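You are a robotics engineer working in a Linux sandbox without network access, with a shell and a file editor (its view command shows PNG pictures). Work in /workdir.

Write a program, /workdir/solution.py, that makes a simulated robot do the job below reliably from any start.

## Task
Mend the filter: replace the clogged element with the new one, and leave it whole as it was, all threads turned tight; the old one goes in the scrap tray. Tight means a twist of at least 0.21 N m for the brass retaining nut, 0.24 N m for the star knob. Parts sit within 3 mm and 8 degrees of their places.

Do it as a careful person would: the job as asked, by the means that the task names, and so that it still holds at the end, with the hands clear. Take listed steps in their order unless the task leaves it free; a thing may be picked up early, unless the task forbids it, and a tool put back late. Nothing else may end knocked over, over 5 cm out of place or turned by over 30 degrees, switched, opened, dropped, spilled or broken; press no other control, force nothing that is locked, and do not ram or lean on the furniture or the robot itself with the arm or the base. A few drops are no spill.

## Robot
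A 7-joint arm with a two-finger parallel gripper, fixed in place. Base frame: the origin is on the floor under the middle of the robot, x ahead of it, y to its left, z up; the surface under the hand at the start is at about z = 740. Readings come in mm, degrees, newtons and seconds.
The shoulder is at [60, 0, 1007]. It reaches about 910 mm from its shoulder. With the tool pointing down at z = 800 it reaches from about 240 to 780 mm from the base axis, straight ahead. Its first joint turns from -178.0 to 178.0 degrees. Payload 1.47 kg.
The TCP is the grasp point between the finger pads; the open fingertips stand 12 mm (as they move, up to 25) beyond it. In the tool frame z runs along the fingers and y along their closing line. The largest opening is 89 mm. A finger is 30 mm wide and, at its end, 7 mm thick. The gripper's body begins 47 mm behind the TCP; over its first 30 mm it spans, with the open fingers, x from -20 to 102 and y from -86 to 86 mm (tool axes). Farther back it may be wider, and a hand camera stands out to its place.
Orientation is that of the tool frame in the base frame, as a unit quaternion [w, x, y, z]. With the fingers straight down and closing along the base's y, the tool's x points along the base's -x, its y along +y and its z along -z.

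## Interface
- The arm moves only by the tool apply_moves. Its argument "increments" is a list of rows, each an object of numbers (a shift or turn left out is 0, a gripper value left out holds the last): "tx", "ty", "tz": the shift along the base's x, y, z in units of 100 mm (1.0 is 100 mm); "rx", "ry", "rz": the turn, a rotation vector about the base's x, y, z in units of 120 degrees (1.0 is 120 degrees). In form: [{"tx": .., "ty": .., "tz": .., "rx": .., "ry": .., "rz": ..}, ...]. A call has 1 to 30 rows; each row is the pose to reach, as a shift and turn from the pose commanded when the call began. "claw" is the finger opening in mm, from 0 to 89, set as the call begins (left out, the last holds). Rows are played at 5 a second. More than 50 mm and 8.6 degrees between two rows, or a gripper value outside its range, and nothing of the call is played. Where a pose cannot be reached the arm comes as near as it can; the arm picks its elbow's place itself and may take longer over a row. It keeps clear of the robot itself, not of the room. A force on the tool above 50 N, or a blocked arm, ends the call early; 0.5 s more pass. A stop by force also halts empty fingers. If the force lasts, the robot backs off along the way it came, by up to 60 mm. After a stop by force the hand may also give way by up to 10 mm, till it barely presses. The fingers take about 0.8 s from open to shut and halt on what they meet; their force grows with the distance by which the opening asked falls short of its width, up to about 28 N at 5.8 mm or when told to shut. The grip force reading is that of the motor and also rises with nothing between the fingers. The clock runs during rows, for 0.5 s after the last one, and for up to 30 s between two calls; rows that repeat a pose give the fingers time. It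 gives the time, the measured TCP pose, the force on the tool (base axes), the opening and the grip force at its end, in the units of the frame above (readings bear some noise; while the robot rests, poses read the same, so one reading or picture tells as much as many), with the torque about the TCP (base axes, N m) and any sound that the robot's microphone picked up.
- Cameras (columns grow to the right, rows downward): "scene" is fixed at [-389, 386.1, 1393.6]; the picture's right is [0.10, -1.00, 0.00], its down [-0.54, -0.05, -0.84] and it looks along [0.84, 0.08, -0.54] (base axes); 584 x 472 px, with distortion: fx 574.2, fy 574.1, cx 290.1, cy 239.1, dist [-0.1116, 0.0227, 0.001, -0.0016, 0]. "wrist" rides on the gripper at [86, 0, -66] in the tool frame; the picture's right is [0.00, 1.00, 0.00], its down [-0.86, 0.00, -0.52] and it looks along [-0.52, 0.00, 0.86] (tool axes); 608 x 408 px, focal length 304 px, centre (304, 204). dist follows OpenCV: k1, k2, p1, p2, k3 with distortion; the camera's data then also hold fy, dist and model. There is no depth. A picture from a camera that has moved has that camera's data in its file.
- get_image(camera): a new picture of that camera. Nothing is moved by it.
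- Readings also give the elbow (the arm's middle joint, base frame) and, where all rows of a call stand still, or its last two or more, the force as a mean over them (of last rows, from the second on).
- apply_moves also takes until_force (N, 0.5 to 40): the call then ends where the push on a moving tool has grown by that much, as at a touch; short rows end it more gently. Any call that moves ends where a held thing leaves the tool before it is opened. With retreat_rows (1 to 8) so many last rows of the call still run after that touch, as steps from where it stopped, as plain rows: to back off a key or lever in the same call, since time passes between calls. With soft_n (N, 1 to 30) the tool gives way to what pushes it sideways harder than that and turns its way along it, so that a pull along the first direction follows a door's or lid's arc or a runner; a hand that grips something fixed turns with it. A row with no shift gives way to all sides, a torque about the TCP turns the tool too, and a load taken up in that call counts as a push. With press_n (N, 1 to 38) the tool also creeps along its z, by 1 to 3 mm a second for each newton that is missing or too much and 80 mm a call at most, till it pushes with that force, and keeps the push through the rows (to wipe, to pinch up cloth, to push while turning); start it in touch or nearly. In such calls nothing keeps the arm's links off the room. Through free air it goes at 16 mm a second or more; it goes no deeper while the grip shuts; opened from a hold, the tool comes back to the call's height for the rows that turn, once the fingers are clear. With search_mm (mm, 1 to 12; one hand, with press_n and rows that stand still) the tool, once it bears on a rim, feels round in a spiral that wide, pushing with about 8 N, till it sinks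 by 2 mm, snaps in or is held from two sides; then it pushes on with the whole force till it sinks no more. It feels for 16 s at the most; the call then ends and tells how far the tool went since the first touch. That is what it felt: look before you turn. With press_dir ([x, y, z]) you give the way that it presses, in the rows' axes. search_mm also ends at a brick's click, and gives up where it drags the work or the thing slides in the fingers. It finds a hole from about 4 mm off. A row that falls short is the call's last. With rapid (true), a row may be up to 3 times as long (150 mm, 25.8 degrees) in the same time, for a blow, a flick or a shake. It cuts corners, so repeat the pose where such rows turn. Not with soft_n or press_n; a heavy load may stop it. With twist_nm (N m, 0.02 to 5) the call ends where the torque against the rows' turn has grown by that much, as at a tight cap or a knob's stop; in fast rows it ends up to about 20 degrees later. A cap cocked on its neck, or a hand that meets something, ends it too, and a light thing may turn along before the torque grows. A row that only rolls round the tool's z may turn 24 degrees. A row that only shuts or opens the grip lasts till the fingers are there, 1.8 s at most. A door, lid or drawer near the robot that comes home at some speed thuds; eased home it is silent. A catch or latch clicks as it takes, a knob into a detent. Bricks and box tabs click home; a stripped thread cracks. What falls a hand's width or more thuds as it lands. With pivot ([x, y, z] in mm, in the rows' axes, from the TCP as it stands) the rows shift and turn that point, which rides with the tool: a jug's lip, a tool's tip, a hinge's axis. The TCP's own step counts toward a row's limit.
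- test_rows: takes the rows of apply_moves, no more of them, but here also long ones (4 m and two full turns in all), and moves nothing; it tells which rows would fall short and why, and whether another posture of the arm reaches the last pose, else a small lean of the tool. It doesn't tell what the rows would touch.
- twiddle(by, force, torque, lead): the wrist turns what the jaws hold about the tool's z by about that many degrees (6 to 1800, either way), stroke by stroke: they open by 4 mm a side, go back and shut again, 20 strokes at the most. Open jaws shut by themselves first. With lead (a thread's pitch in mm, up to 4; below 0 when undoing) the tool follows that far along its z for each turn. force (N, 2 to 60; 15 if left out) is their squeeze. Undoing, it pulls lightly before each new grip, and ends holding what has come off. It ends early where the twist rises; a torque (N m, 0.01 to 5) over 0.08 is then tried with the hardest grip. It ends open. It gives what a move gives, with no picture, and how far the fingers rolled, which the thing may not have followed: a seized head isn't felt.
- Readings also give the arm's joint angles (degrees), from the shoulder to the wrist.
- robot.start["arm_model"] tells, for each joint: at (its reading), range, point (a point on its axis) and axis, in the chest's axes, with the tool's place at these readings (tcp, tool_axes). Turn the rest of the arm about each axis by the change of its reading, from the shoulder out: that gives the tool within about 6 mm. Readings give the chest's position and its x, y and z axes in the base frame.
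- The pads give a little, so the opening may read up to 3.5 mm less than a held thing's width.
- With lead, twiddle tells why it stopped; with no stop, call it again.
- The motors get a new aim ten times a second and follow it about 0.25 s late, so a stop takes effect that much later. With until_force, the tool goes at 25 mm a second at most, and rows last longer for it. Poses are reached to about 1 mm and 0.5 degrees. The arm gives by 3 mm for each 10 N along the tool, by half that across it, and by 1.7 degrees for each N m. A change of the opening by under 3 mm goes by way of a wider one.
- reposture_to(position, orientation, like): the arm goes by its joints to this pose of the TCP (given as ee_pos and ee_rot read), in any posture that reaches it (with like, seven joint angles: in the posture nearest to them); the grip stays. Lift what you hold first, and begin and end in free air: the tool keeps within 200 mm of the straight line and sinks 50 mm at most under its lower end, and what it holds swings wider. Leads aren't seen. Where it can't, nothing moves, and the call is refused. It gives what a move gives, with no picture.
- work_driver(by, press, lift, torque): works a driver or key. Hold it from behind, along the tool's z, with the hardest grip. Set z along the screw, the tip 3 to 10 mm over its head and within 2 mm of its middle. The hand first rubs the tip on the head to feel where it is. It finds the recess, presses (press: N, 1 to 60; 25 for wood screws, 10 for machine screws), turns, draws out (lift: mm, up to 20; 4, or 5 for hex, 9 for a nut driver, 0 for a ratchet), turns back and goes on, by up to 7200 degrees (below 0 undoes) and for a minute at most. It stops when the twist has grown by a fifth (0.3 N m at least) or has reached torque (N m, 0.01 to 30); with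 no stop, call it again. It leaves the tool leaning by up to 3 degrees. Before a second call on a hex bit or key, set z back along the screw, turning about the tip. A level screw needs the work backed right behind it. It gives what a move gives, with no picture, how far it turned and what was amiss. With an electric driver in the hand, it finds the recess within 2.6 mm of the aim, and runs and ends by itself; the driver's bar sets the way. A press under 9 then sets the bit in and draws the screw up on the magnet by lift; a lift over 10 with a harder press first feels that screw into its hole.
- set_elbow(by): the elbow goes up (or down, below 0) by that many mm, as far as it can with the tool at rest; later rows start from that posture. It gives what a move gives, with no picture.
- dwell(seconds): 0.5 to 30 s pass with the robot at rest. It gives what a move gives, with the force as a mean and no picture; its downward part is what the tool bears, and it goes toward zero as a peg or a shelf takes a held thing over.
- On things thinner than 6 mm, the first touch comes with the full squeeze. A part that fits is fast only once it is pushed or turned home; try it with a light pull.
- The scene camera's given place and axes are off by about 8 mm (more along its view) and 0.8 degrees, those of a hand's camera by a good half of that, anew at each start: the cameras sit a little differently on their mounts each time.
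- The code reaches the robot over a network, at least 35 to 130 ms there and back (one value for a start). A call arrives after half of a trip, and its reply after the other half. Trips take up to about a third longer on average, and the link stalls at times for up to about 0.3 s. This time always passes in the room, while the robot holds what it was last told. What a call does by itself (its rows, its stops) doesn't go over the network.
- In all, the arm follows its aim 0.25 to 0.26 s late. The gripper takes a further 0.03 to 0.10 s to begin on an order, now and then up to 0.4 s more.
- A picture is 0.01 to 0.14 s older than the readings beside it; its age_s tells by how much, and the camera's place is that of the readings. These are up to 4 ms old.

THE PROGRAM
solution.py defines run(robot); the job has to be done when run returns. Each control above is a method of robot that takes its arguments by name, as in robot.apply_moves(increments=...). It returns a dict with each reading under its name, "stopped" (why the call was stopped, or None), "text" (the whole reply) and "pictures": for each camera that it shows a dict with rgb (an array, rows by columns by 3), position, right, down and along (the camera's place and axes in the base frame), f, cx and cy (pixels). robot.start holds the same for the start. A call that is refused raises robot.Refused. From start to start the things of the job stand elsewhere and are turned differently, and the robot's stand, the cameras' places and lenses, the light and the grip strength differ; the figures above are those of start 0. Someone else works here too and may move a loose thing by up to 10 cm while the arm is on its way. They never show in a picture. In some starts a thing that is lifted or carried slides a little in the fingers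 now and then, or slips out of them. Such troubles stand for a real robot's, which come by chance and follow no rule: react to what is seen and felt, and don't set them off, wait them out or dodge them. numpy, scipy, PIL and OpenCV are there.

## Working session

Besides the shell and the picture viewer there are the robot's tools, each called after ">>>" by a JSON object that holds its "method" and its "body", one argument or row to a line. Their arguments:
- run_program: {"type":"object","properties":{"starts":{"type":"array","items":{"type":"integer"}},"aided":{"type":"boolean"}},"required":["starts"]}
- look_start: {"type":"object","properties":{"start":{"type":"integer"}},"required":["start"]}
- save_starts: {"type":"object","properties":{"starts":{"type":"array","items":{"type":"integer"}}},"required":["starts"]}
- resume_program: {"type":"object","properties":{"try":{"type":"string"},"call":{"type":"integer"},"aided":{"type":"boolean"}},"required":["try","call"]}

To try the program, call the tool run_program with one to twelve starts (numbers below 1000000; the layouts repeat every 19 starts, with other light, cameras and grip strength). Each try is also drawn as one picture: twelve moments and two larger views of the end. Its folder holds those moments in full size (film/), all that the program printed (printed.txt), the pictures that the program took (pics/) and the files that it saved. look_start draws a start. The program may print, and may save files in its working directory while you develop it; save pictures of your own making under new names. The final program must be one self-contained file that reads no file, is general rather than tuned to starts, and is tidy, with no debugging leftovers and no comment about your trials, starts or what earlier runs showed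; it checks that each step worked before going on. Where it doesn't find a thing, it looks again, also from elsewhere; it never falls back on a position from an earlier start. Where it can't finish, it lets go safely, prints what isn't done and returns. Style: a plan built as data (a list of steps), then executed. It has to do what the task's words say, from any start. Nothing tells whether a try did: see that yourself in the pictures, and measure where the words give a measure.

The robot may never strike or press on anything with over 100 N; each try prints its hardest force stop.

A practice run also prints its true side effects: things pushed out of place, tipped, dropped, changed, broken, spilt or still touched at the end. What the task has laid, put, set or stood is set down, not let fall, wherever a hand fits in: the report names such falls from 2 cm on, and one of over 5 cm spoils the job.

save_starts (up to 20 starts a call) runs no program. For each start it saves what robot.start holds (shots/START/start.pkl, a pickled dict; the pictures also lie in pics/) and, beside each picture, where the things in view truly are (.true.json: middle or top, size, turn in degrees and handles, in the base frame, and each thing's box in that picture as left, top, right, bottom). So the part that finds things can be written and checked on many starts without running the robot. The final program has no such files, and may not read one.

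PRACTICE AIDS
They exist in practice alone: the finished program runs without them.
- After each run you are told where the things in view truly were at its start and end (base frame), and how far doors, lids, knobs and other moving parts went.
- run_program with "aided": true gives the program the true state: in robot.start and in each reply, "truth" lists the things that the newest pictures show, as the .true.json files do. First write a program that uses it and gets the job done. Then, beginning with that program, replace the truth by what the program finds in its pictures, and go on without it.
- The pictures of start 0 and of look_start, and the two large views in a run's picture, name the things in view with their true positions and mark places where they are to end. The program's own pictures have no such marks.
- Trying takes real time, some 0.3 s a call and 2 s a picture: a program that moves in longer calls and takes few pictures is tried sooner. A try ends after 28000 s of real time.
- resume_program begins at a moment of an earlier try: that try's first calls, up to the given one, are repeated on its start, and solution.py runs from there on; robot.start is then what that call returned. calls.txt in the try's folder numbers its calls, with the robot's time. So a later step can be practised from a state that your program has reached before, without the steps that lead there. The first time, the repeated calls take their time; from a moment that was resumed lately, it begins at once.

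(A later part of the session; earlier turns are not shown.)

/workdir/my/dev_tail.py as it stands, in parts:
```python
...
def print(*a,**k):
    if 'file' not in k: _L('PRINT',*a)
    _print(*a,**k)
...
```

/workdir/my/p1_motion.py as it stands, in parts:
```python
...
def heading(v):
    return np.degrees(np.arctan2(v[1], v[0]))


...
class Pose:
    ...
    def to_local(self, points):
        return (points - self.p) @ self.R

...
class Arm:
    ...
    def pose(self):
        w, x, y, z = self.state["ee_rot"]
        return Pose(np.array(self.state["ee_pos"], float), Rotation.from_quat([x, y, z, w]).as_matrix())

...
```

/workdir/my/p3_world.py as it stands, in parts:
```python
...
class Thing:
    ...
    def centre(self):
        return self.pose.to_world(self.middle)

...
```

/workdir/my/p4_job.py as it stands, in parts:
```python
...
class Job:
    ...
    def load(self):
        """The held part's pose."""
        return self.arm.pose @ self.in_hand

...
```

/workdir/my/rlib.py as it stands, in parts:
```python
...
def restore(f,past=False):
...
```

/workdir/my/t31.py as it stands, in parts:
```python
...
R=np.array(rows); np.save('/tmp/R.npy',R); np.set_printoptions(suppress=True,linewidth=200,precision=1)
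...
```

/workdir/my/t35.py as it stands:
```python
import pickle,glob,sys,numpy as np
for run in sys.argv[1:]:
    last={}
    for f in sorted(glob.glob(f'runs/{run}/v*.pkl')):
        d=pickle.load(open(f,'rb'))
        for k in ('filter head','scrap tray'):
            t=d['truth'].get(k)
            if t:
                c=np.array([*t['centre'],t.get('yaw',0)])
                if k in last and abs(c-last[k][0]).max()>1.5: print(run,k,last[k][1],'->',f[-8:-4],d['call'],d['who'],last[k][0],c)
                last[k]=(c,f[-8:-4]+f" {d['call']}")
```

```bash
cd /workdir; sed -n 1,400p my/p4_job.py
```

```text
# ---------------------------------------------------------------------------------------------
# The job
# ---------------------------------------------------------------------------------------------

BOARD_TOP = 740.0 - TABLE   # a first guess; the filter's pictures give the true height
TWIST = 0.4                 # N m, what both threads are tightened to
IN_LINE = 12                # degrees between a part's axis and the fingers that count as in line
PLAY = 18                   # how much wider than a part the fingers open to take it
HOVER = 45                  # from this high a part is set down slowly: the fingers clear it, should it fall
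STROKE = 216                # degrees of one turn of the wrist on a thread
NUDGES = [(0, 0), (0, 0), *circle(1.1, 5), (0, 0), *circle(2.1, 9)]     # where a part feels for the rod


def lean(held):
    """The angle, about the closing line, between a held part's axis and the fingers."""
    return np.degrees(np.arctan2(-held.axis[0], -held.axis[2]))


def hovering(point):
    """A tool pose high over a point, in free air."""
    return tool_pose(at_height(point, 1120), outward(point), 10)


class Job:
    def __init__(self, robot):
        self.robot, self.arm = robot, Arm(robot)
        self.mount = self.arm.pose.inverse() @ camera_pose(robot.start["pictures"]["wrist"])
        self.parts = make_parts()
        self.bench = None
        self.held = None        # the part in the hand
        self.in_hand = None     # its pose in the tool's frame
        self.steep = False      # whether close looks are taken steeply; changes when a search has failed

    @property
    def load(self):
        """The held part's pose."""
        return self.arm.pose @ self.in_hand

    # -- Moving

    def move(self, *goals, **options):
        """Move, and make sure that what is held stays. Returns whether an asked-for touch came."""
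        stopped = self.arm.move(*goals, **options)
        if self.held and (self.arm.gap < self.held.width - 8 or "left the" in (stopped or "")):
            part, self.held = self.held, None
            raise Trouble(f"the {part.name} slipped out of the fingers")
        if stopped and "until_force" not in options:
            raise Trouble(f"the arm was stopped: {stopped}")
        if goals and not stopped and self.arm.fell_short and np.linalg.norm(self.arm.aim.p - goals[-1].p) > 5:
            raise OutOfReach("the arm falls short of its goal")
        return bool(stopped)

    def clearance(self, poses, gaps=None, but=None, loaded=True):
        """How far the arm, and what it holds, stay from all else at these poses."""
        spheres = hand_spheres(gaps or [self.arm.gap])
        if self.held and loaded:
            spheres = np.r_[spheres, np.insert(self.in_hand.to_world(self.held.solid.points[::3]), 3, 0, axis=1)]
        spheres = np.concatenate([np.r_[np.c_[q.to_world(spheres[:, :3]), spheres[:, 3]], forearm_spheres(q)]
                                  for q in poses])
        return self.bench.clearance(spheres[:, :3], spheres[:, 3], but)

    def travel(self, goal, settle=2):
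        """Go to a pose. If a joint comes near its end, go there anew from a better posture."""
        with suppress(OutOfReach):
            self.go(goal, settle)
            if self.arm.joint_room > 10:
                return
        self.unwind()
        self.go(goal, settle)

    def unwind(self):
        """Bring the elbow back on top and the wrist to mid-range, high above the filter."""
        above = hovering(self.bench.rod(0))
        try:
            self.go(above, settle=0)
        except OutOfReach:
            self.arm.move(self.arm.aim.at_height(above.p[2]))
        if self.arm.pose.p[2] > above.p[2] - 100:
            with suppress(self.robot.Refused):
                self.arm.straighten(above)

    def go(self, goal, settle):
        """Go to a pose by the lowest way that is clear and that the wrist can follow."""
        def raised(pose, z):
            pose = pose.at_height(max(z, pose.p[2]))
            for _ in range(30):
                if stretch(pose) > 628:
                    pose = pose.shifted(-5 * direction(outward(pose.p)))
            return pose

        start = self.arm.aim
        needed, room = min(18, self.clearance([start, goal]) - 2), min(0, wrist_room(start) - 5, wrist_room(goal) - 5)
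        heights = np.arange(max(start.p[2], goal.p[2]), 1180, 20)
        routes = [[goal]] + [[raised(start, z), raised(goal, z), goal] for z in heights]
        for least, route in product((room, -np.inf), routes):
            poses = self.arm.path(route, 15)
            if not poses or (min(map(stretch, poses)) > 200 and min(map(wrist_room, poses)) > least
                             and self.clearance(poses) > needed):
                self.move(*route, settle=settle)
                return
        raise Trouble("there is no clear way for the arm")

    def open_to(self, gap):
        if abs(self.arm.gap - gap) > 3:
            self.arm.grip(gap)

    # -- Looking

    def picture(self):
        """The hand camera's view, less the fingers."""
        tool = self.arm.pose
        view = View(self.robot.get_image(camera="wrist")["pictures"]["wrist"], tool @ self.mount, tool)
        return view.without([tool.to_world(finger) for finger in finger_hulls(self.arm.gap)])

    def look(self):
        """The hand camera's view past the fingers and what they hold."""
        return self.picture().without([self.held.corners(self.load)] if self.held else [])

    def views(self, wishes, but=None):
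        """Pictures from those viewpoints, each a target, distance, facing and pitch, that can be had."""
        gap = self.arm.gap if self.held else 89
        ray = self.mount.R @ unit(np.array([0, -0.3 if self.held else 0, 1]))
        for target, distance, facing, wished in wishes:
            for pitch in sorted(range(0, 41, 10), key=lambda pitch: abs(pitch - wished)):
                pose = tool_pose(target, facing, pitch)
                pose = pose.shifted(-pose.R @ (self.mount.p + distance * ray))
                if (within_reach(pose) and stretch(pose) > 300 and self.clearance([pose], [gap]) > 25
                        and (not but or self.bench.in_sight((pose @ self.mount).p, target[None, None], but))):
                    with suppress(OutOfReach):
                        self.travel(pose)
                        self.open_to(gap)
                    yield self.look()
                    break

    def overviews(self):
        """Pictures of the bench from one side after the other."""
        away = heading(self.bench.frame.R[:, 1])
        return self.views((self.bench.at(x, y, 0).p, distance, away + aside, 20) for x, y, distance, aside in (
            (0, 60, 430, 0), (-170, 110, 330, 35), (170, 60, 330, -35), (-120, -40, 330, -70),
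            (120, -40, 330, 70), (0, 170, 330, 0), (-200, 200, 330, 90), (200, 200, 330, -90)))

    def examine(self, thing, point):
        """Look at a point from three sides. Returns whether the thing is there; if so, notes how it lies."""
        views = []
        for asides in ((100, 80, 120, 60), (0, 25, -25), (-100, -80, -120, -60)):
            wishes = ((point, distance + 2 * thing.radius, outward(point) + aside, 20 if self.steep else 0)
                      for aside, distance in product(asides, (150, 220)))
            views += islice(self.views(wishes, thing), 1)
        spots = point + [(x, y, 0) for x, y in product(range(-20, 21, 5), repeat=2)]
        score, pose = self.bench.best_guess(thing, views, spots, 5) if views else (0, None)
        if score > FOUND:
            self.bench.put(thing, pose)
        return score > FOUND

    def seek(self, thing):
        """Search the whole bench for a thing, and examine whatever looks like it."""
        spacing = int(np.clip(thing.radius / 2.5, 7, 16))
        spots = self.bench.grid(range(-350, 371, spacing), range(-180, 361, spacing))
        for view in chain([self.look()], self.overviews()):
            score, pose = self.bench.best_guess(thing, [view], spots, spacing)
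            if score > LIKELY:
                point = pose.to_world(thing.middle)
                if self.examine(thing, point):
                    return
                spots = spots[level_distance(spots.T, point) > 20]
        self.steep = not self.steep
        raise Trouble(f"the {thing.name} is nowhere to be seen")

    def find(self, thing, needed=LIKELY):
        """Update a thing's pose: from where the hand is, else from all round its place, else seek it."""
        if thing.pose is not None:
            if self.bench.recognise(thing, self.look(), needed):
                return
            if self.bench.on_rod(thing):
                self.find(self.bench.filter)
            if self.examine(thing, thing.centre):
                return
        self.seek(thing)

    def inspect(self):
        """Measure how the held part sits between the fingers: most likely as it did, else sunk
        straight down, and only if the picture plainly says so shifted and tilted anyhow."""
        part, view = self.held, self.picture()
        down = unit(-view.tool.R[2] * [1, 0, 1])
        hinge = Pose(self.in_hand.to_world(UP * part.pinch), turn(swing(UP, down)))

        def sitting(x):
            """From a shift across, sideways and down, a tilt between the pads and a spin."""
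            slide, spin = np.insert(x[..., :4], [3, 4], 0, axis=-1), np.insert(x[..., 4:], [0] * 5, 0, axis=-1)
            return hinge @ Pose.of(slide) @ (hinge.inverse() @ self.in_hand @ Pose.of(spin))

        def score(rows, coarse):
            return part.solid.match(view, view.tool @ sitting(rows), 2 * coarse)

        def fitted(across, sunk, tilts, odds):
            seeds = np.array(list(product(across, [0], sunk, tilts, range(0, max(part.period, 1), 18))))
            free = seeds.std(0) > 0
            row, _ = climb(score, seeds, free * (2, 0, 2, 4, 8))
            x, _ = fit_edges([part.solid], [view], lambda x, _: self.mount.inverse() @ sitting(row + x),
                             np.where(free, (1, 1, 1, 1.5, 3), (0.7, 0.4, 0.2, 0.3, 3)), (3, 2))
            value = score((row + x)[None], 0.25)[0] * part.solid.sharpness(view, view.tool @ sitting(row + x))
            return odds * value, sitting(row + x)

        sunk = range(-12, int(part.height / 3) + 16, 4)
        value, pose = best_of([fitted([0], [0], [0], 1), fitted([0], sunk, [0], 0.92),
                               fitted(range(-12, 13, 4), sunk, range(-32, 33, 8), 0.68)])
        if value < 0.06:
            raise Trouble(f"the {part.name} does not sit well in the fingers")
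        self.in_hand = pose

    # -- Finding the filter

    def sightings(self):
        """Pictures that may show the filter: the fixed camera's, and the hand's from all round."""
        first = outward(self.arm.pose.p)
        for bearing in (first, 45, 0, 90, -45, -90):
            if bearing != first:
                with suppress(OutOfReach):
                    self.move(tool_pose(at_height(SHOULDER + 430 * direction(bearing), 1130), bearing, 20), settle=2)
            picture = self.robot.get_image(camera="scene")["pictures"]["scene"]
            yield View(picture, camera_pose(picture))
            yield self.look()

    def find_filter(self):
        """Find the filter roughly, then measure it and the hand camera's mount together."""
        self.open_to(89)
        self.move(self.arm.aim.at_height(max(self.arm.aim.p[2], 1120)))
        everywhere = np.array([(x, y, BOARD_TOP) for x in range(-400, 900, 12) for y in range(-850, 850, 12)])
        for view in self.sightings():
            frame, score = find_housing(view, everywhere, 12)
            if score < 0.13:
                continue
            with suppress(self.robot.Refused):
                self.arm.straighten(hovering(frame.p))
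            with suppress(OutOfReach):
                self.move(hovering(frame.p), settle=2)
            frame, score = find_housing(self.look(), everywhere[np.linalg.norm(everywhere - frame.p, axis=1) < 90], 8)
            if score > 0.2:
                self.calibrate(frame)
                return
        raise Trouble("the filter is nowhere to be seen")

    def calibrate(self, frame):
        views = []
        for aside, ahead, height, pitch in ((100, -30, 240, 14), (90, 0, 178, 0), (0, 35, 195, -18),
                                            (-90, 0, 178, 0), (-100, -30, 240, 14)):
            facing = outward(frame.p) + aside
            with suppress(OutOfReach):
                self.move(tool_pose(frame.p + ahead * direction(facing) + height * UP, facing, pitch), settle=3)
            views.append(self.look())

        def relative(x, view):
            return (view.tool @ self.mount @ Pose.of(x[4:])).inverse() @ frame @ Pose.of([*x[:3], 0, 0, x[3]])

        x, share = fit_edges([PLATE, HOUSING], views, relative, (5, 5, 3, 2, 5, 5, 5, 0.6, 0.6, 0.6),
                             reaches=(20, 14, 8, 4, 3, 2))
        if share < 0.5:
            raise Trouble("the filter's outline does not fit its pictures")
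        self.mount = self.mount @ Pose.of(x[4:])
        self.bench = Bench(frame @ Pose.of([*x[:3], 0, 0, x[3]]), list(self.parts.values()))
        for name in ("knob", "cover", "nut", "old"):
            self.parts[name].pose = self.bench.at(0, 0, self.parts[name].seat)

    def survey(self):
        """Find the leaflet, the tray and the new element."""
        self.bench.mark_leaflet(list(islice(self.overviews(), 1)))
        for thing in (self.parts["new"], self.bench.tray):
            self.find(thing)

    # -- Picking up and setting down

    def pinching(self, part, pose, facing, pitch, offset=0):
        """The tool pose that pinches a part resting at `pose`, with the fingertips off the surface
        and, if it is to be stood up from this hold, short of its foot."""
        angle = abs(lean(tool_pose(UP, facing, pitch).inverse() @ pose))
        pinch = part.pinch if angle < IN_LINE else min(part.pinch, 0.7 * part.height)
        tool = tool_pose(pose.to_world(UP * pinch), facing, pitch) @ Pose.of([offset, 0, -14, 0, 0, 0])
        floor = pose.to_world(part.middle) - UP * part.stature(angle_between(pose.axis, UP))
        for point, normal in [(floor, UP)] + [(pose.p, pose.axis)] * int(angle < 60):
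            tips = tool.to_world(fingertips(part.width))
            tool = tool.shifted(normal * max(0, 3.5 - ((tips - point) @ normal).min()))
        return tool

    def has_room(self, tool, part, slack, play=PLAY):
        """Whether the hand, open by `play` more than the part's width, can come to this pose along its fingers."""
        way = [tool, tool.backed(30), tool.backed(60)]
        return all(map(within_reach, way)) and self.clearance(way, [part.width, part.width + play], part, False) > slack

    def plan_grasp(self, part, suits=lambda tool: True):
        """The tool pose that pinches a part as nearly in line with it as there is room for, and the
        opening for it; None if there is none. In tight places the pads grip off their middle."""
        usual = self.rod_facing() if self.bench.on_rod(part) else outward(part.centre)
        if abs(part.pose.axis[2]) < 0.9:
            facings = heading(part.pose.axis) + np.array([0, 180])
        elif part.period:
            facings = heading(part.pose.R[:, 0]) + np.arange(18, 360, 36)
        else:
            facings = usual + np.arange(0, 360, 15)
        options = []
        for pose, facing, pitch in product(part.either_way(), facings, range(-40, 61, 5)):
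            tool = tool_pose(pose.p, facing, pitch)
            angle = abs(lean(tool.inverse() @ pose))
            if (angle < 100 or not part.reversible) and suits(tool):
                options.append((angle + abs(wrap(facing - usual)) / 12, pose, facing, pitch))
        options.sort(key=lambda option: option[0])
        for slack, play, offsets in ((14, PLAY, [0]), (4, PLAY, [0]), (1, 8, [0, 8, -8])):
            for (_, *option), offset in product(options, offsets):
                tool = self.pinching(part, *option, offset)
                if self.has_room(tool, part, slack, play):
                    return tool, part.width + play
        return None, None

    def plan_drag(self, part):
        """The tool pose that sets the shut fingertips on top of a part, and the shift from there
        towards the open."""
        def openness(shift):
            way = part.centre + np.outer((0.25, 0.5, 0.75, 1), shift)
            return sum(min(self.bench.clearance(p, but=part), 60) for p in way) + 0.3 * shift @ to_free_spot

        to_free_spot = unit(self.bench.free_spots(part)[0] - part.centre)
        shifts = sorted((44 * direction(angle) for angle in range(0, 360, 20)), key=openness, reverse=True)
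        top = part.centre + UP * part.stature(180 - part.tilt)
        for shift, pitch, aside in product(shifts[:8], (0, 20, -20, 35), (0, 180, 90, 270)):
            tool = tool_pose(top - 4 * unit(shift) - 3 * UP, heading(shift) + aside, pitch).backed(fingertip(0))
            way = [tool.backed(60), tool, tool.shifted(shift / 2), tool.shifted(shift)]
            if all(map(within_reach, way)) and self.clearance(way, [0], part) > 2:
                return tool, shift
        raise Trouble(f"the {part.name} lies where the hand cannot get at it")

    def drag_out(self, part):
        """Press lightly on a part that lies too tight for a hold, and draw it into the open."""
        tool, shift = self.plan_drag(part)
        self.open_to(0)
        self.travel(tool.backed(60))
        self.move(tool.backed(-8), step=3, until_force=3)
        self.move(self.arm.aim.shifted(shift), step=4, press_n=4)
        self.move(self.arm.aim.backed(60), step=20, settle=2)
        if not self.examine(part, part.centre + shift / 2):
            self.seek(part)

    def make_room(self, part):
        """Move away another part that stands close by; if there is none, draw this one into the open."""
        loose = [other for other in self.parts.values() if other is not part and other.pose is not None
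                 and not self.bench.on_rod(other) and not self.bench.in_tray(other)]
        for other in loose:
            if level_distance(other.centre, part.centre) < 90 and self.plan_grasp(other)[0] is not None:
                self.pick(other)
                self.set_down([p for p in self.bench.free_spots(other) if level_distance(p, part.centre) > 120])
                return
        self.drag_out(part)

    def approach(self, part):
        """Bring the open fingers round a part, checking on the way that it is still there. One that
        is hidden from close by, but is found again in the same place, is taken by touch."""
        if part.pose is None:
            self.find(part)
        barred, confirmed = [], False
        for _ in range(6):
            grasp, opening = self.plan_grasp(part, lambda tool: all(turned(tool, other) > 25 for other in barred))
            if self.arm.wound_up:
                self.unwind()
            if grasp is None and not self.bench.on_rod(part):
                self.make_room(part)
                barred, confirmed = [], False
                continue
            if grasp is None:
                break
            self.open_to(min(opening, self.arm.gap))
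            self.travel(grasp.backed(60))
            self.open_to(opening)
            before, touched = part.centre, False
            if not confirmed:
                self.find(part)
                grasp, opening = self.plan_grasp(part, lambda tool: turned(tool, self.arm.aim) < 20)
            if grasp is not None and np.linalg.norm(grasp.backed(60).p - self.arm.aim.p) < 15:
                self.open_to(opening)
                self.travel(grasp.backed(45), settle=0)
                before = part.centre
                touched = self.move(grasp, step=5, settle=2, until_force=5)
                if touched and np.linalg.norm(self.arm.pose.p - grasp.p) < 4.5:
                    touched = self.move(self.arm.aim.backed(2.5), settle=2)
                if not touched and (confirmed or self.bench.recognise(part, self.look())
                                    and level_distance(part.centre, before) < 3):
                    return
                self.move(grasp.backed(60), step=20, settle=2)
                self.find(part)
            confirmed = level_distance(part.centre, before) < 3
            if touched and confirmed:
                barred.append(grasp)
        raise Trouble(f"the fingers do not get round the {part.name}")

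    def shut_on(self, part):
        opening = self.arm.gap
        if abs(self.arm.grip(0) - part.width) > 4:
            self.arm.grip(opening)
            raise Trouble(f"the fingers missed the {part.name}")

    def take(self, part):
```

```bash
cd /workdir; sed -n 400,760p my/p4_job.py; cat my/t33.py; cat my/x_drop3.py; cat my/lg.sh my/st.sh
```

```text
    def take(self, part):
        """Lift a part clear of the rod or the surface. The shut fingers have centred and squared it."""
        rise = ROD_TIP + 12 - self.bench.height_of(part.pose.p) if self.bench.on_rod(part) else 25
        seen = min((self.arm.pose.inverse() @ pose for pose in part.either_way()), key=lambda q: q.axis[2])
        squared = turn(swing(seen.axis, seen.axis * [1, 0, 1])) @ seen.R
        self.in_hand = Pose(seen.to_world(UP * part.pinch) * [1, 0, 1] - part.pinch * squared[:, 2], squared)
        self.held, part.pose = part, None
        if self.move(self.arm.aim.shifted(UP * rise), step=5, until_force=12):
            self.move(self.arm.aim.shifted(-UP * rise), step=4, until_force=15)
            self.release(self.load)
            raise Trouble(f"the {part.name} does not come free")

    def pick(self, part):
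        if self.held is part:
            return
        self.approach(part)
        if part.pitch and self.bench.on_rod(part):
            self.unscrew(part)
        else:
            self.shut_on(part)
        self.take(part)

    def release(self, pose):
        """Let go of the held part, which is to rest at this pose, back off and see where it is."""
        part, self.held = self.held, None
        part.pose = pose
        self.arm.grip(part.width + 14)
        self.move(self.arm.aim.backed(60), step=20, settle=2)
        if abs(lean(self.in_hand)) < IN_LINE or not self.examine(part, part.centre):
            self.find(part, LIKELY if self.bench.on_rod(part) else CERTAIN)

    def carrying(self, centre, facing, tilt=0.0):
        """The tool pose that puts the held part's centre at a point, with its axis at this tilt."""
        tool = tool_pose(centre, facing, tilt - lean(self.in_hand))
        return tool.shifted(-tool.R @ self.in_hand.to_world(self.held.middle))

    def putting(self, spot, facing, tilt):
        """The tool pose at which the held part, or else a fingertip, meets the surface at a spot."""
        floor = self.bench.floor(spot)
        tool = self.carrying(at_height(spot, floor + self.held.stature(tilt)), facing, tilt)
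        return tool.shifted(UP * max(0, floor - tool.to_world(fingertips(self.held.width))[:, 2].min()))

    def plan_rest(self, spots, for_good):
        """The spot, facing and tilt at which to rest the held part: as upright as can be and,
        unless it is to stay there, with room for a better hold."""
        part = self.held
        tilts = [sign * tilt for tilt in part.tilts if tilt % 90 == 0 for sign in (1, -1)[:1 + bool(tilt)]]
        for tilt in (tilt for tilt in tilts if -46 < tilt - lean(self.in_hand) < 61):
            for slack, spot, aside in product((14, 4), spots[:40], sorted(range(-105, 106, 15), key=abs)):
                facing = outward(spot) + aside
                tool = self.putting(spot, facing, tilt)
                if not (self.has_room(tool.shifted(UP * 2.5), part, slack) and within_reach(tool.shifted(UP * HOVER))
                        and self.clearance([tool.shifted(UP * 5)]) > slack):
                    continue
                if tilt == 0 or for_good or self.has_room(
                        self.pinching(part, tool @ self.in_hand, facing + 180 * (tilt < 0), 60), part, slack):
                    return spot, facing, tilt
        raise Trouble(f"there is no place to set the {part.name} down")

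    def set_down(self, spots, for_good=False):
        """Lower the held part onto the first of the spots that has room, till it touches."""
        part = self.held
        for _ in range(5):
            spot, facing, tilt = self.plan_rest(spots, for_good)
            self.travel(self.putting(spot, facing, tilt).shifted(UP * HOVER))
            self.inspect()
            goal = self.putting(spot, facing, tilt)
            if self.plan_rest(spots, for_good)[2] != tilt or not within_reach(goal.backed(60)):
                continue
            touched = (self.move(goal.shifted(UP * 8), step=5, until_force=3)
                       or self.move(goal.shifted(-UP * 8), step=2.5, until_force=3))
            if touched and self.arm.pose.p[2] < goal.p[2] + 6:
                rest = self.carrying(at_height(spot, self.bench.floor(spot) + part.stature(tilt)), facing, tilt)
                self.release(rest @ self.in_hand)
                return
            self.move(self.arm.aim.shifted(UP * 30), step=20)
            before = self.in_hand.p
            self.inspect()
            if touched and np.linalg.norm(self.in_hand.p - before) < 4:
                spots = [other for other in spots if level_distance(other, spot) > part.radius]
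        raise Trouble(f"the {part.name} finds no rest")

    # -- Putting a part on the rod

    def rod_facing(self):
        """The facing at which the hand camera looks along the filter's plate."""
        along = heading(self.bench.filter.pose.R[:, 0])
        return min((along, along + 180), key=lambda facing: abs(wrap(facing - outward(self.bench.rod(0)) - 10)))

    def over_rod(self, foot):
        """The tool pose that holds the part on the rod's axis with its foot at this height."""
        return self.carrying(self.bench.rod(foot) + self.held.middle, self.rod_facing())

    def has_good_hold(self):
        """Whether the held part can be taken all the way down the rod as it sits in the fingers."""
        part = self.held
        return abs(lean(self.in_hand)) < IN_LINE and self.clearance(
            [self.over_rod(part.thread_start)], [part.width, part.width + 14], loaded=False) > 1.5

    def bring_over_rod(self, part):
        """Hold a part over the rod's tip, setting it down for a new hold as often as it takes."""
        for _ in range(8):
            self.pick(part)
            if self.has_good_hold():
                self.travel(self.over_rod(ROD_TIP + 14))
                self.inspect()
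                self.find(self.bench.filter)
                if self.has_good_hold():
                    self.travel(self.over_rod(ROD_TIP + 14), settle=0)
                    return
            self.set_down(self.bench.free_spots(part))
        raise Trouble(f"the {part.name} does not get in line with the fingers")

    def lower_onto_rod(self, part):
        """Lower the part to its seat or its thread. Where it catches, measure again and try beside."""
        foot = ROD_TIP + 2
        for x, y in NUDGES:
            above = self.over_rod(foot + 3).shifted([x, y, 0])
            rise = min(2 * level_distance(above.p, self.arm.aim.p), 20)
            if foot < ROD_TIP + 2 or rise > 8:
                above = above.shifted(UP * rise)
                self.move(self.arm.aim.at_height(above.p[2]), step=5, until_force=12)
            self.move(above, step=5, settle=2, until_force=8)
            goal = self.over_rod(part.thread_start - 9).shifted([x, y, 0])
            touched = self.move(goal, step=3, until_force=7)
            self.inspect()
            self.bench.recognise(self.bench.filter, self.look())
            foot = self.bench.height_of(self.load.p)
            if touched and foot < part.thread_start + 2.5 and level_distance(self.load.p, self.bench.rod(0)) < 4:
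                return
            if not self.has_good_hold():
                break
        raise Trouble(f"the {part.name} does not go over the rod")

    # -- Threads

    def regrip(self, part, wrist):
        """Take a new hold of a part on the rod, with the wrist near this angle."""
        self.open_to(part.width + 13)
        angle = wrist_angle(self.arm.aim) - wrist
        if part.period:
            angle = 36 * round(angle / 36)
        if abs(angle) > 5:
            self.arm.roll(angle)
        hold = self.bench.rod(self.bench.height_of(part.pose.p) + part.pinch + 14)
        self.move(tool_pose(hold, attitude(self.arm.aim)[0]), step=5, settle=2)
        self.shut_on(part)

    def stroke(self, part, angle, **options):
        """Turn a gripped part along its thread. Returns whether the twist ended the stroke."""
        height = self.bench.height_of(part.pose.p)
        rise = np.clip(height + part.pitch * angle / 360, part.seat, max(height, part.thread_start)) - height
        stopped = self.arm.roll(angle, rise, **options)
        part.pose = part.pose @ Pose.of([0, 0, rise, 0, 0, angle])
        return bool(stopped)

    def is_threaded(self, part):
        """Pull lightly on a gripped part."""
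        before = self.arm.pose.p[2]
        if self.move(self.arm.aim.shifted(UP * 4.5), step=1.5, until_force=5):
            return True
        if self.arm.pose.p[2] < before + 1.2:
            self.move(self.arm.aim.shifted(-UP * 4.5), step=1.5)
            return True
        part.pose = part.pose.shifted(UP * 4.5)
        return False

    def unscrew(self, part):
        for _ in range(20):
            self.regrip(part, STROKE / 2)
            self.stroke(part, STROKE)
            near_the_end = self.bench.height_of(part.pose.p) > part.thread_start - 0.4 * part.pitch
            if near_the_end and not self.is_threaded(part):
                return
        raise Trouble(f"the {part.name} does not come off its thread")

    def start_thread(self, part):
        """Turn a part under light pressure till its thread has caught."""
        for _ in range(5):
            self.regrip(part, -STROKE / 2)
            self.stroke(part, -STROKE, pace=12, press_n=3, twist_nm=0.15)
            if self.is_threaded(part):
                return
            self.move(self.arm.aim.shifted(-UP * 4.5), step=1.5, until_force=3)
            part.pose = part.pose.at_height(self.bench.rod(part.thread_start)[2])
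        raise Trouble(f"the thread of the {part.name} does not catch")

    def run_down(self, part):
        """Turn a part down to its seat, slowly at the end."""
        for _ in range(20):
            self.regrip(part, -STROKE / 2)
            near = self.bench.height_of(part.pose.p) - part.seat < 1.7 * part.pitch
            if self.stroke(part, -STROKE, pace=8 if near else 22, twist_nm=0.12):
                return
        raise Trouble(f"the {part.name} does not come to a stop")

    def tighten(self, part):
        """Turn in small steps till the twist is reached or the fingers slip."""
        for _ in range(3):
            self.arm.grip(part.width + 13)
            idle = self.arm.twist
            self.regrip(part, -STROKE / 4)
            twists = []
            while len(twists) < 30 and max(twists, default=0) < TWIST:
                self.arm.roll(-4)
                twists.append(self.arm.twist - idle)
            if max(twists) > 1.3 * part.tight:
                print(f"The {part.name} is turned tight, to {max(twists):.2f} N m.")
                return
        raise Trouble(f"the {part.name} does not get tight")

    # -- The steps of the plan

    def take_off(self, name):
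        """Take a part off the filter and rest it on the board."""
        part = self.parts[name]
        self.pick(part)
        self.set_down(self.bench.free_spots(part))
        if self.bench.on_rod(part):
            raise Trouble(f"the {part.name} is still on the filter")

    def scrap(self, name):
        part, tray = self.parts[name], self.bench.tray
        try:
            self.pick(part)
        except Trouble:
            if part.pose is not None and self.bench.in_tray(part):
                return
            raise
        self.travel(self.carrying(tray.centre + UP * 110, outward(tray.centre), lean(self.in_hand)))
        self.find(tray)
        self.set_down([tray.pose.to_world(np.array([x, y, 0])) for x, y in product((0, -22, 22), repeat=2)], True)
        self.check_tray(name)

    def check_tray(self, name):
        part = self.parts[name]
        self.find(self.bench.tray)
        self.find(part)
        if not self.bench.in_tray(part):
            raise Trouble(f"the {part.name} is not in the tray")

    def is_fitted(self, part, height):
        return self.bench.on_rod(part) and self.bench.height_of(part.pose.p) < height + 3.5

    def check_fitted(self, part, height):
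        if not self.is_fitted(part, height):
            raise Trouble(f"the {part.name} does not sit where it should on the filter")

    def put_on(self, name):
        """Lower a part over the rod till it rests on its seat or on the start of its thread."""
        part = self.parts[name]
        self.bring_over_rod(part)
        self.lower_onto_rod(part)
        self.release(self.load)
        self.check_fitted(part, part.thread_start)

    def screw_tight(self, name):
        part = self.parts[name]
        if not self.is_fitted(part, part.thread_start):
            self.put_on(name)
        self.approach(part)
        self.check_fitted(part, part.thread_start)
        self.start_thread(part)
        self.run_down(part)
        self.tighten(part)
        self.arm.grip(part.width + 14)
        self.move(self.arm.aim.backed(60), step=20, settle=2)
        self.find(part)
        self.check_fitted(part, part.seat)

    def stand_back(self):
        """Leave the hand above the bench, and see from there that the old element is still in the tray."""
        next(self.overviews(), None)
        try:
            self.check_tray("old")
        except Trouble:
            self.scrap("old")
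        next(self.overviews(), None)

    # -- When a step goes wrong

    def put_away(self):
        """Rest the held part on the board: with care if that works, else by touch alone."""
        part = self.held
        rise = max(0, ROD_TIP + 14 - self.bench.height_of(self.load.p))
        self.move(self.arm.aim.shifted(UP * rise), step=5, until_force=15)
        try:
            self.set_down(self.bench.free_spots(part))
        except Trouble:
            if self.held:
                spot = self.bench.free_spots(part)[0]
                self.travel(tool_pose(spot + UP * (part.height + 50), outward(spot)))
                self.move(self.arm.aim.at_height(spot[2]), step=3, until_force=3)
                self.held = None

    def back_off(self):
        """Get the hand empty and into free air."""
        with suppress(Trouble, self.robot.Refused):
            self.move(settle=3)
            if self.held:
                self.put_away()
        if self.held:
            self.arm.move(self.arm.aim.shifted(-UP * 300), step=4, until_force=3)
            self.held = None
        self.arm.grip(min(89, max(self.arm.gap + 14, 50)))
        self.arm.move(self.arm.aim.backed(30), step=5, until_force=15)

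    def give_up(self):
        self.arm.move(self.arm.aim.at_height(max(1000, self.arm.aim.p[2])), step=5, until_force=15)


@dataclass
class Step:
    aim: str
    action: callable
    arguments: tuple = ()


PLAN = [
    Step("find the filter", Job.find_filter),
    Step("find the new element and the tray", Job.survey),
    Step("unscrew the star knob", Job.take_off, ("knob",)),
    Step("lift the cover off", Job.take_off, ("cover",)),
    Step("unscrew the retaining nut", Job.take_off, ("nut",)),
    Step("put the clogged element in the scrap tray", Job.scrap, ("old",)),
    Step("put the new element on", Job.put_on, ("new",)),
    Step("put the retaining nut on", Job.put_on, ("nut",)),
    Step("turn the retaining nut tight", Job.screw_tight, ("nut",)),
    Step("put the cover on", Job.put_on, ("cover",)),
    Step("put the star knob on", Job.put_on, ("knob",)),
    Step("turn the star knob tight", Job.screw_tight, ("knob",)),
    Step("check the result with the hand clear", Job.stand_back),
]


def carry_out(job, step, attempts=10):
    for _ in range(attempts):
        try:
            step.action(job, *step.arguments)
            return True
        except (Trouble, job.robot.Refused) as trouble:
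            print(f"{step.aim}: {trouble}")
            job.back_off()
    return False


def run(robot):
    job = Job(robot)
    for i, step in enumerate(PLAN):
        if not carry_out(job, step):
            job.give_up()
            print("Not done: " + "; ".join(left.aim for left in PLAN[i:]))
            return
    print("The filter has its new element and both threads are tight.")
exec(open('my/rlib.py').read())
class A: gap=50
def setup(run,vs,key):
    views=[]
    for n in vs:
        j,v,d=restore(f'runs/{run}/v{n:03d}.pkl'); views.append(v)
    j.arm=A(); p=j.parts[key]; p.pose=None; c=np.array(d['truth'][NAMES[key]]['centre'])
    spots=c+[(x,y,0) for x,y in product(range(-10,11,5),repeat=2)]
    s,p.pose=j.bench.best_guess(p,views,spots,5); return j,p
if __name__=='__main__':
  for run,vs,key in (('030_start1013',(206,207,208),'nut'),('030_start2010',(145,146,147),'knob')):
    j,p=setup(run,vs,key); print(run,p.tilt,j.bench.frame.to_local(p.centre))
    t=time.time(); print(' new',j.plan_grasp(p,lambda t:True)[0],time.time()-t)
    wr=wrist_room; wrist_room=lambda q:99; g=j.plan_grasp(p,lambda t:True)[0]; wrist_room=wr
    print(' old',g and (lean(g.inverse()@p.pose),wrist_room(g)))
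    pickle.dump((run,vs,key,p.pose.p,p.pose.R),open(f'/tmp/case_{run}.pkl','wb'))
    # share of lying poses without a grasp, all over the board, and against something
    rng=np.random.default_rng(0)
    for k,tilt in (('nut',90),('nut',180),('nut',0),('knob',90),('knob',40),('new',90)):
        q=j.parts[k]; keep=q.pose; keep2=p.pose; p.pose=None; q.pose=None; n=bad=0; n2=bad2=0
        while n<60:
            xy=j.bench.frame.to_world(np.array([rng.uniform(-250,250),rng.uniform(-110,160),0]))
            pose=j.bench.resting(q,np.array([[xy[0],xy[1],rng.uniform(0,360),rng.uniform(0,72)]]),tilt)[0]
            pts=pose.to_world(q.solid.points); room=min(b.gap(pts).min() for b in j.bench.obstacles(q)[2:])
            if room<0.5 or room>15 or j.bench.in_tray(type('P',(),dict(centre=xy))): continue
            q.pose=pose; n+=1; bad+=j.plan_grasp(q,lambda t:True)[0] is None; q.pose=None
        q.pose=keep; p.pose=keep2; print('  ',k,tilt,'near something: no grasp',bad,'/',n,flush=True)

# ---- practice only: drop parts on purpose
_R=np.random.default_rng(); _D=dict(drop=False)
def _tr(j,p): j.robot.get_image(camera='wrist'); t=_S['truth'].get(_N[_key(j,p)]); return t and (t['centre'],t['tilt'])
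_wrap(Job,'release',lambda j,r,q:_L('RELEASE',_D['pre'],_tr(j,_D['p'])),lambda j,q:_D.update(p=j.held,pre=_tr(j,j.held)))
def _stress(j,name):
    p=j.parts[name]
    j.bring_over_rod(p)
    t=_S['truth'].get(_N[name]); _L('OVER ROD',name,t and t['tilt'])
    if not _D['drop']:
        j.set_down(j.bench.free_spots(p)); return
    _D['drop']=False
    spots=j.bench.free_spots(p); spot=spots[_R.integers(min(8,len(spots)))]; j.steep=bool(_R.integers(2))
    aims=[j.bench.tray.pose.p,j.bench.rod(0)]+[q.pose.p for q in j.parts.values() if q.pose is not None and q is not p]
    to=unit(at_height(min(aims,key=lambda q:level_distance(q,spot)*_R.uniform(.6,1.4))-spot,0))
    g=tool_pose(spot+UP*(p.height+_R.uniform(70,130)),outward(spot),_R.uniform(-10,25)); j.travel(g)
    j.arm.move(g.shifted(to*_R.uniform(15,40)),step=40,claw=float(p.width+12)); j.arm.grip(0); _L('DROPPED',name,'steep',j.steep); _D['force']=True
    j.move(settle=1)
def run(robot):
    np.set_printoptions(legacy='1.25',suppress=True)
    j=Job(_Rob(robot)); res=[]
    for st in PLAN[:6]: 
        if not carry_out(j,st): return
    lost=set()
    for name in _ORDER:
        if name in lost: continue
        _L('==== STEP stress',name); _D['drop']=True; t0=j.arm.state['t']; ok=_co(j,Step('stress '+name,_stress,(name,)),10); res.append((name,ok,round(j.arm.state['t']-t0)))
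        if not ok: lost.add(name); j.give_up(); break
    _pk.dump(_S.get('trace'),open('trace.pkl','wb')); print(res)
_ORDER=['nut','knob','nut','knob','nut','knob','new','nut']
_pg=Job.plan_grasp
def _pg2(j,p,*s):
    if _D.pop('force',None) and (20<p.tilt<160 or any(q is not p and q.pose is not None and level_distance(q.centre,p.centre)<90 for q in j.parts.values())): _L('FORCED'); return None,None
    return _pg(j,p,*s)
Job.plan_grasp=_pg2
_wrap(Job,'drag_out',lambda j,r,p:_L('SHOVED',_D['pre2'],'->',_tr(j,p)),lambda j,p:_D.update(pre2=_tr(j,p)))


_wrap(Job,'make_room',None,lambda j,p:_L('MAKEROOM',_key(j,p)))
#!/bin/bash
# compact view of a log: lg.sh run [from-pattern]
awk -v pat="${2:-STEP}" '$0~pat{p=1} p' /workdir/runs/$1/log.txt | grep -v "CALL.*until_force': 5}.*row's line" | sed "s/array//; s/  */ /g; s/stopped in row \([0-9]*\): the force on the tool changed.*/TOUCH r\1/; s/stopped in row \([0-9]*\): the torque grew.*/TWIST r\1/; s/joints allow a turn about the tool's z of: [^]]*]//; s/CALL apply_moves//; s/; the commanded pose.*//" | awk '/ tw /{printf "%s ",$4; next} {print}' | cut -c1-${3:-230}
#!/bin/bash
# st.sh run n [lines]: the n-th stress step, compact
awk -v n=$2 '/STEP/{ if($0~/stress/)k++ } k==n' /workdir/runs/$1/log.txt | grep -v "recognise filter True" | sed "s/array//; s/  */ /g; s/stopped in row \([0-9]*\): the force on the tool changed.*/TOUCH r\1/; s/joints allow.*//; s/CALL apply_moves//; s/recognise/rec/; s/'until_force'/uf/; s/(filter.*//; s/was ((\(.*\)) now/\1 ->/; s/ t[0-9]*\]/]/" | cut -c1-${4:-200} | head -${3:-40}
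```

```bash
cd /workdir; grep -n "^\[7[6-9][0-9] " runs/033_start2010/log.txt | cut -c1-330 | head -50; grep -n "^78[0-3]\b\|^77[5-9]\b" runs/033_start2010/calls.txt | cut -c1-1500
```

```text
349:[763 t1476] v185 recognise knob True (0.82, 0) err [0.4 0.1 0.3] tilt 0.0/0 [-174.8   19.7    0. ] 
350:[764 t1476] RELEASE ([458.0, 425.0, 771.0], 1) ([458.0, 425.0, 769.0], 0)
351:[764 t1476] ==== STEP stress new
352:[765 t1476] v186 guess1 new 0.7 [(0.2, 0), (0.7, 90), (0.0, 0)] err [ 0.1  0.2 -0.2] tilt 90.0/90 [-85.  72.  20.]
353:[772 t1494] v189 guess3 new 0.79 [(0.13, 0), (0.76, 90), (0.76, 90), (0.79, 90)] err [-0.1 -0.9 -0.2] tilt 90.0/90 [-84.  72.  20.]
354:[772 t1494] grasp new [502.8 354.6 788.1] wrist 106 lean 45 play 18
355:[775 t1502] v190 recognise new True (0.74, 90) err [-0.1 -0.9 -0.2] tilt 90.0/90 [-58.5  82.3  20. ] 
356:[775 t1502] grasp new [502.8 354.6 788.1] wrist 106 lean 45 play 18
357:[778 t1506] v191 recognise new True (0.79, 90) err [-0.1 -0.6 -0.2] tilt 90.0/90 [-58.7  82.3  20. ] 
358:[780 t1510] rest [125. -24.   0.] 105 0
359:[781 t1510]   CALL apply_moves {} [422.3, 123.9, 897.7] F [-1.3, 0.5, 2.4] T 0.0 gap 40.0 | stopped in row 21: the force on the tool passed its limit at 52 N (the readings are from after the stop); the commanded pose is now the measured one | joints allow a turn about the tool's z of: [120.0, -310.0] stops so far: 1, the har
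360:[781 t1515] PRINT stress new: the arm was stopped: stopped in row 21: the force on the tool passed its limit at 52 N (the readings are from after the stop); the commanded pose is now the measured one
361:[783 t1520] rest [125. -24.   0.] 105 0
362:[784 t1520]   CALL apply_moves {} [421.6, 123.1, 899.2] F [0.4, 0.4, 2.4] T -0.07 gap 40.0 | stopped in row 5: the force on the tool passed its limit at 50 N (the readings are from after the stop); the commanded pose is now the measured one | joints allow a turn about the tool's z of: [120.0, -220.0] stops so far: 2, the har
363:[786 t1526]   CALL apply_moves {'until_force': 3} [418.3, 125.7, 834.5] F [0.8, 0.8, 1.6] T 0.0 gap 39.6 | stopped in row 12: the force on the tool changed by as much as was asked; the commanded pose now lies on the row's line, as far along as the tool got | joints allow a turn about the tool's z of: [170.0, -170.0] stops so
364:[789 t1533] v192 guess1 new 0.82 [(0.82, 0), (0.16, 90), (0.0, 0)] err [-0.1  0.5 -0.2] tilt 0.0/0 [98. 24. 28.]
365:[796 t1550] v195 guess3 new 0.74 [(0.74, 0), (0.11, 90)] err [ 0.3  0.3 -0.2] tilt 0.0/0 [98. 25. 28.]
366:[796 t1550] grasp new [465.3 152.3 820.8] wrist 0 lean 0 play 18
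367:[799 t1559] v196 recognise new True (0.73, 0) err [ 0.1  0.6 -0.2] tilt 0.0/0 [97.8 24.6  0. ] 
368:[799 t1559] grasp new [465.1 152.6 820.8] wrist 0 lean 0 play 18
775:775 1501.7 s get_image
776:776 1503.1 s apply_moves
777:777 1506.1 s apply_moves
778:778 1506.3 s get_image
779:779 1508.3 s apply_moves
780:780 1510.0 s apply_moves
781:781 1515.2 s apply_moves
782:782 1516.4 s apply_moves
783:783 1519.8 s apply_moves
```

```bash
cd /workdir; cat > my/t36.py <<'E'
exec(open('my/rlib.py').read())
tr=pickle.load(open('runs/033_start2010/trace.pkl','rb'))
for i,t in enumerate(tr):
    if 1505<t[0]<1530: print(t[0],t[1],t[2],t[3],t[6],t[8],(t[9] or '')[:40])
j,v,d=restore('runs/033_start2010/v191.pkl')
print('bench',j.bench.frame.p,heading(j.bench.frame.R[:,0]),'filter',j.bench.filter.pose.p, d['truth'].get('filter head'))
for k,p in j.parts.items(): print(k,p.pose and p.centre.round(), p.pose and j.bench.frame.to_local(p.centre).round())
print('tray',j.bench.tray.pose.p)
j2,v2,d2=restore('runs/033_start2010/v192.pkl')
print({k:(t['centre']) for k,t in d2['truth'].items()})
print({k:(t['centre']) for k,t in d['truth'].items()})
E
python3 my/t36.py; python3 my/t35.py 033_start2010 | head -30; cat runs/033_start2010/printed.txt | tail -30
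```

```text
1506.1 {'until_force': 5} [502.9, 354.9, 788.4] [0.211, 0.77, -0.511, 0.318] 57.9 [53.9, 49.7, -0.9, 79.1, -37.5, 80.3, 136.6] 
1508.3 {'claw': 0.0} [502.9, 355.0, 788.3] [0.212, 0.77, -0.511, 0.318] 40.0 [53.9, 49.7, -0.9, 79.1, -37.5, 80.3, 136.6] 
1510.0 {'until_force': 12} [502.8, 354.5, 812.7] [0.212, 0.77, -0.511, 0.318] 40.0 [54.1, 47.2, -1.0, 79.4, -37.2, 82.1, 135.3] 
1515.2 {} [422.3, 123.9, 897.7] [-0.259, 0.671, -0.636, -0.28] 40.0 [22.9, -6.4, -25.8, 142.8, 49.7, 60.9, 51.9] stopped in row 21: the force on the tool
1516.4 {} [422.4, 124.0, 897.5] [-0.258, 0.671, -0.636, -0.281] 40.0 [22.9, -6.3, -25.9, 142.7, 49.7, 61.0, 52.1] 
1519.8 {'until_force': 15} [421.5, 123.4, 963.3] [-0.259, 0.672, -0.635, -0.281] 40.0 [21.2, -14.5, -24.4, 139.5, 42.9, 66.7, 62.4] 
1521.6 {} [421.6, 123.1, 899.2] [-0.26, 0.673, -0.63, -0.287] 40.0 [21.8, -5.9, -25.4, 142.2, 49.7, 62.3, 51.1] stopped in row 5: the force on the tool 
1526.3 {} [417.4, 125.5, 863.2] [0.0, 0.986, 0.169, 0.001] 40.0 [28.7, -8.3, -9.3, 144.6, -1.9, 43.5, 1.3] 
1529.4 {'until_force': 3} [418.3, 125.7, 834.5] [-0.002, 0.986, 0.169, 0.006] 39.6 [28.5, -4.6, -9.3, 146.7, -1.1, 37.2, 0.6] stopped in row 12: the force on the tool
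bench [439.87 250.25 757.82] -89.61946219257523 filter [438.86 249.66 757.82] {'name': 'filter head', 'centre': [440.0, 250.0, 829.0], 'size': [150.0, 110.0, 142.0], 'yaw': -90.0, 'tilt': 0, 'foot_top_z': [758.0, 900.0]}
knob [458. 425. 769.] [-175.   20.   12.]
cover [549. 301. 803.] [-50. 109.  45.]
nut [550. 177. 766.] [ 74. 110.   8.]
old [535.  54. 790.] [196.  94.  32.]
new [511. 335. 778.] [-84.  72.  20.]
tray [535.29  55.12 757.82]
{'element': [465.0, 152.0, 786.0], 'filter cover': [552.0, 291.0, 803.0], 'star knob': [458.0, 425.0, 769.0], 'clogged element': [541.0, 22.0, 790.0], 'filter head': [390.0, 107.0, 829.0], 'filter kit board': [460.0, 250.0, 749.0], 'scrap tray': [542.0, 23.0, 773.0], 'filter leaflet': [819.0, 155.0, 873.0]}
{'element': [511.0, 336.0, 778.0], 'filter cover': [552.0, 292.0, 803.0], 'star knob': [458.0, 425.0, 769.0], 'filter kit board': [460.0, 250.0, 749.0], 'filter head': [440.0, 250.0, 829.0], 'knurled collet nut': [738.0, 630.0, 752.0], 'scrap tray': [538.0, 55.0, 773.0], 'white banded end mill': [559.0, 699.0, 781.0], 'yellow banded spot drill': [607.0, 699.0, 781.0], 'filter leaflet': [819.0, 155.0, 873.0], 'red banded ball mill': [655.0, 699.0, 781.0], 'green banded chamfer mill': [703.0, 699.0, 781.0]}
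033_start2010 scrap tray v039 230 -> v040 239 seek/look [535.  55. 773. -90.] [538.  55. 773. -91.]
033_start2010 filter head v191 778 -> v192 789 seek/look [440. 250. 829. -90.] [390. 107. 829. -63.]
033_start2010 scrap tray v191 778 -> v192 789 seek/look [538.  55. 773. -91.] [542.  23. 773. -72.]
stress nut: the retaining nut slipped out of the fingers
stress knob: the star knob slipped out of the fingers
stress knob: the new element slipped out of the fingers
stress nut: the retaining nut slipped out of the fingers
stress knob: the star knob slipped out of the fingers
stress nut: the retaining nut slipped out of the fingers
stress knob: the star knob slipped out of the fingers
stress new: the arm was stopped: stopped in row 21: the force on the tool passed its limit at 52 N (the readings are from after the stop); the commanded pose is now the measured one
stress new: the new element slipped out of the fingers
stress nut: the retaining nut slipped out of the fingers
stress nut: the retaining nut slipped out of the fingers
[('nut', True, 248), ('knob', True, 109), ('nut', True, 258), ('knob', True, 189), ('nut', True, 84), ('knob', True, 188), ('new', True, 326), ('nut', True, 142)]
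```

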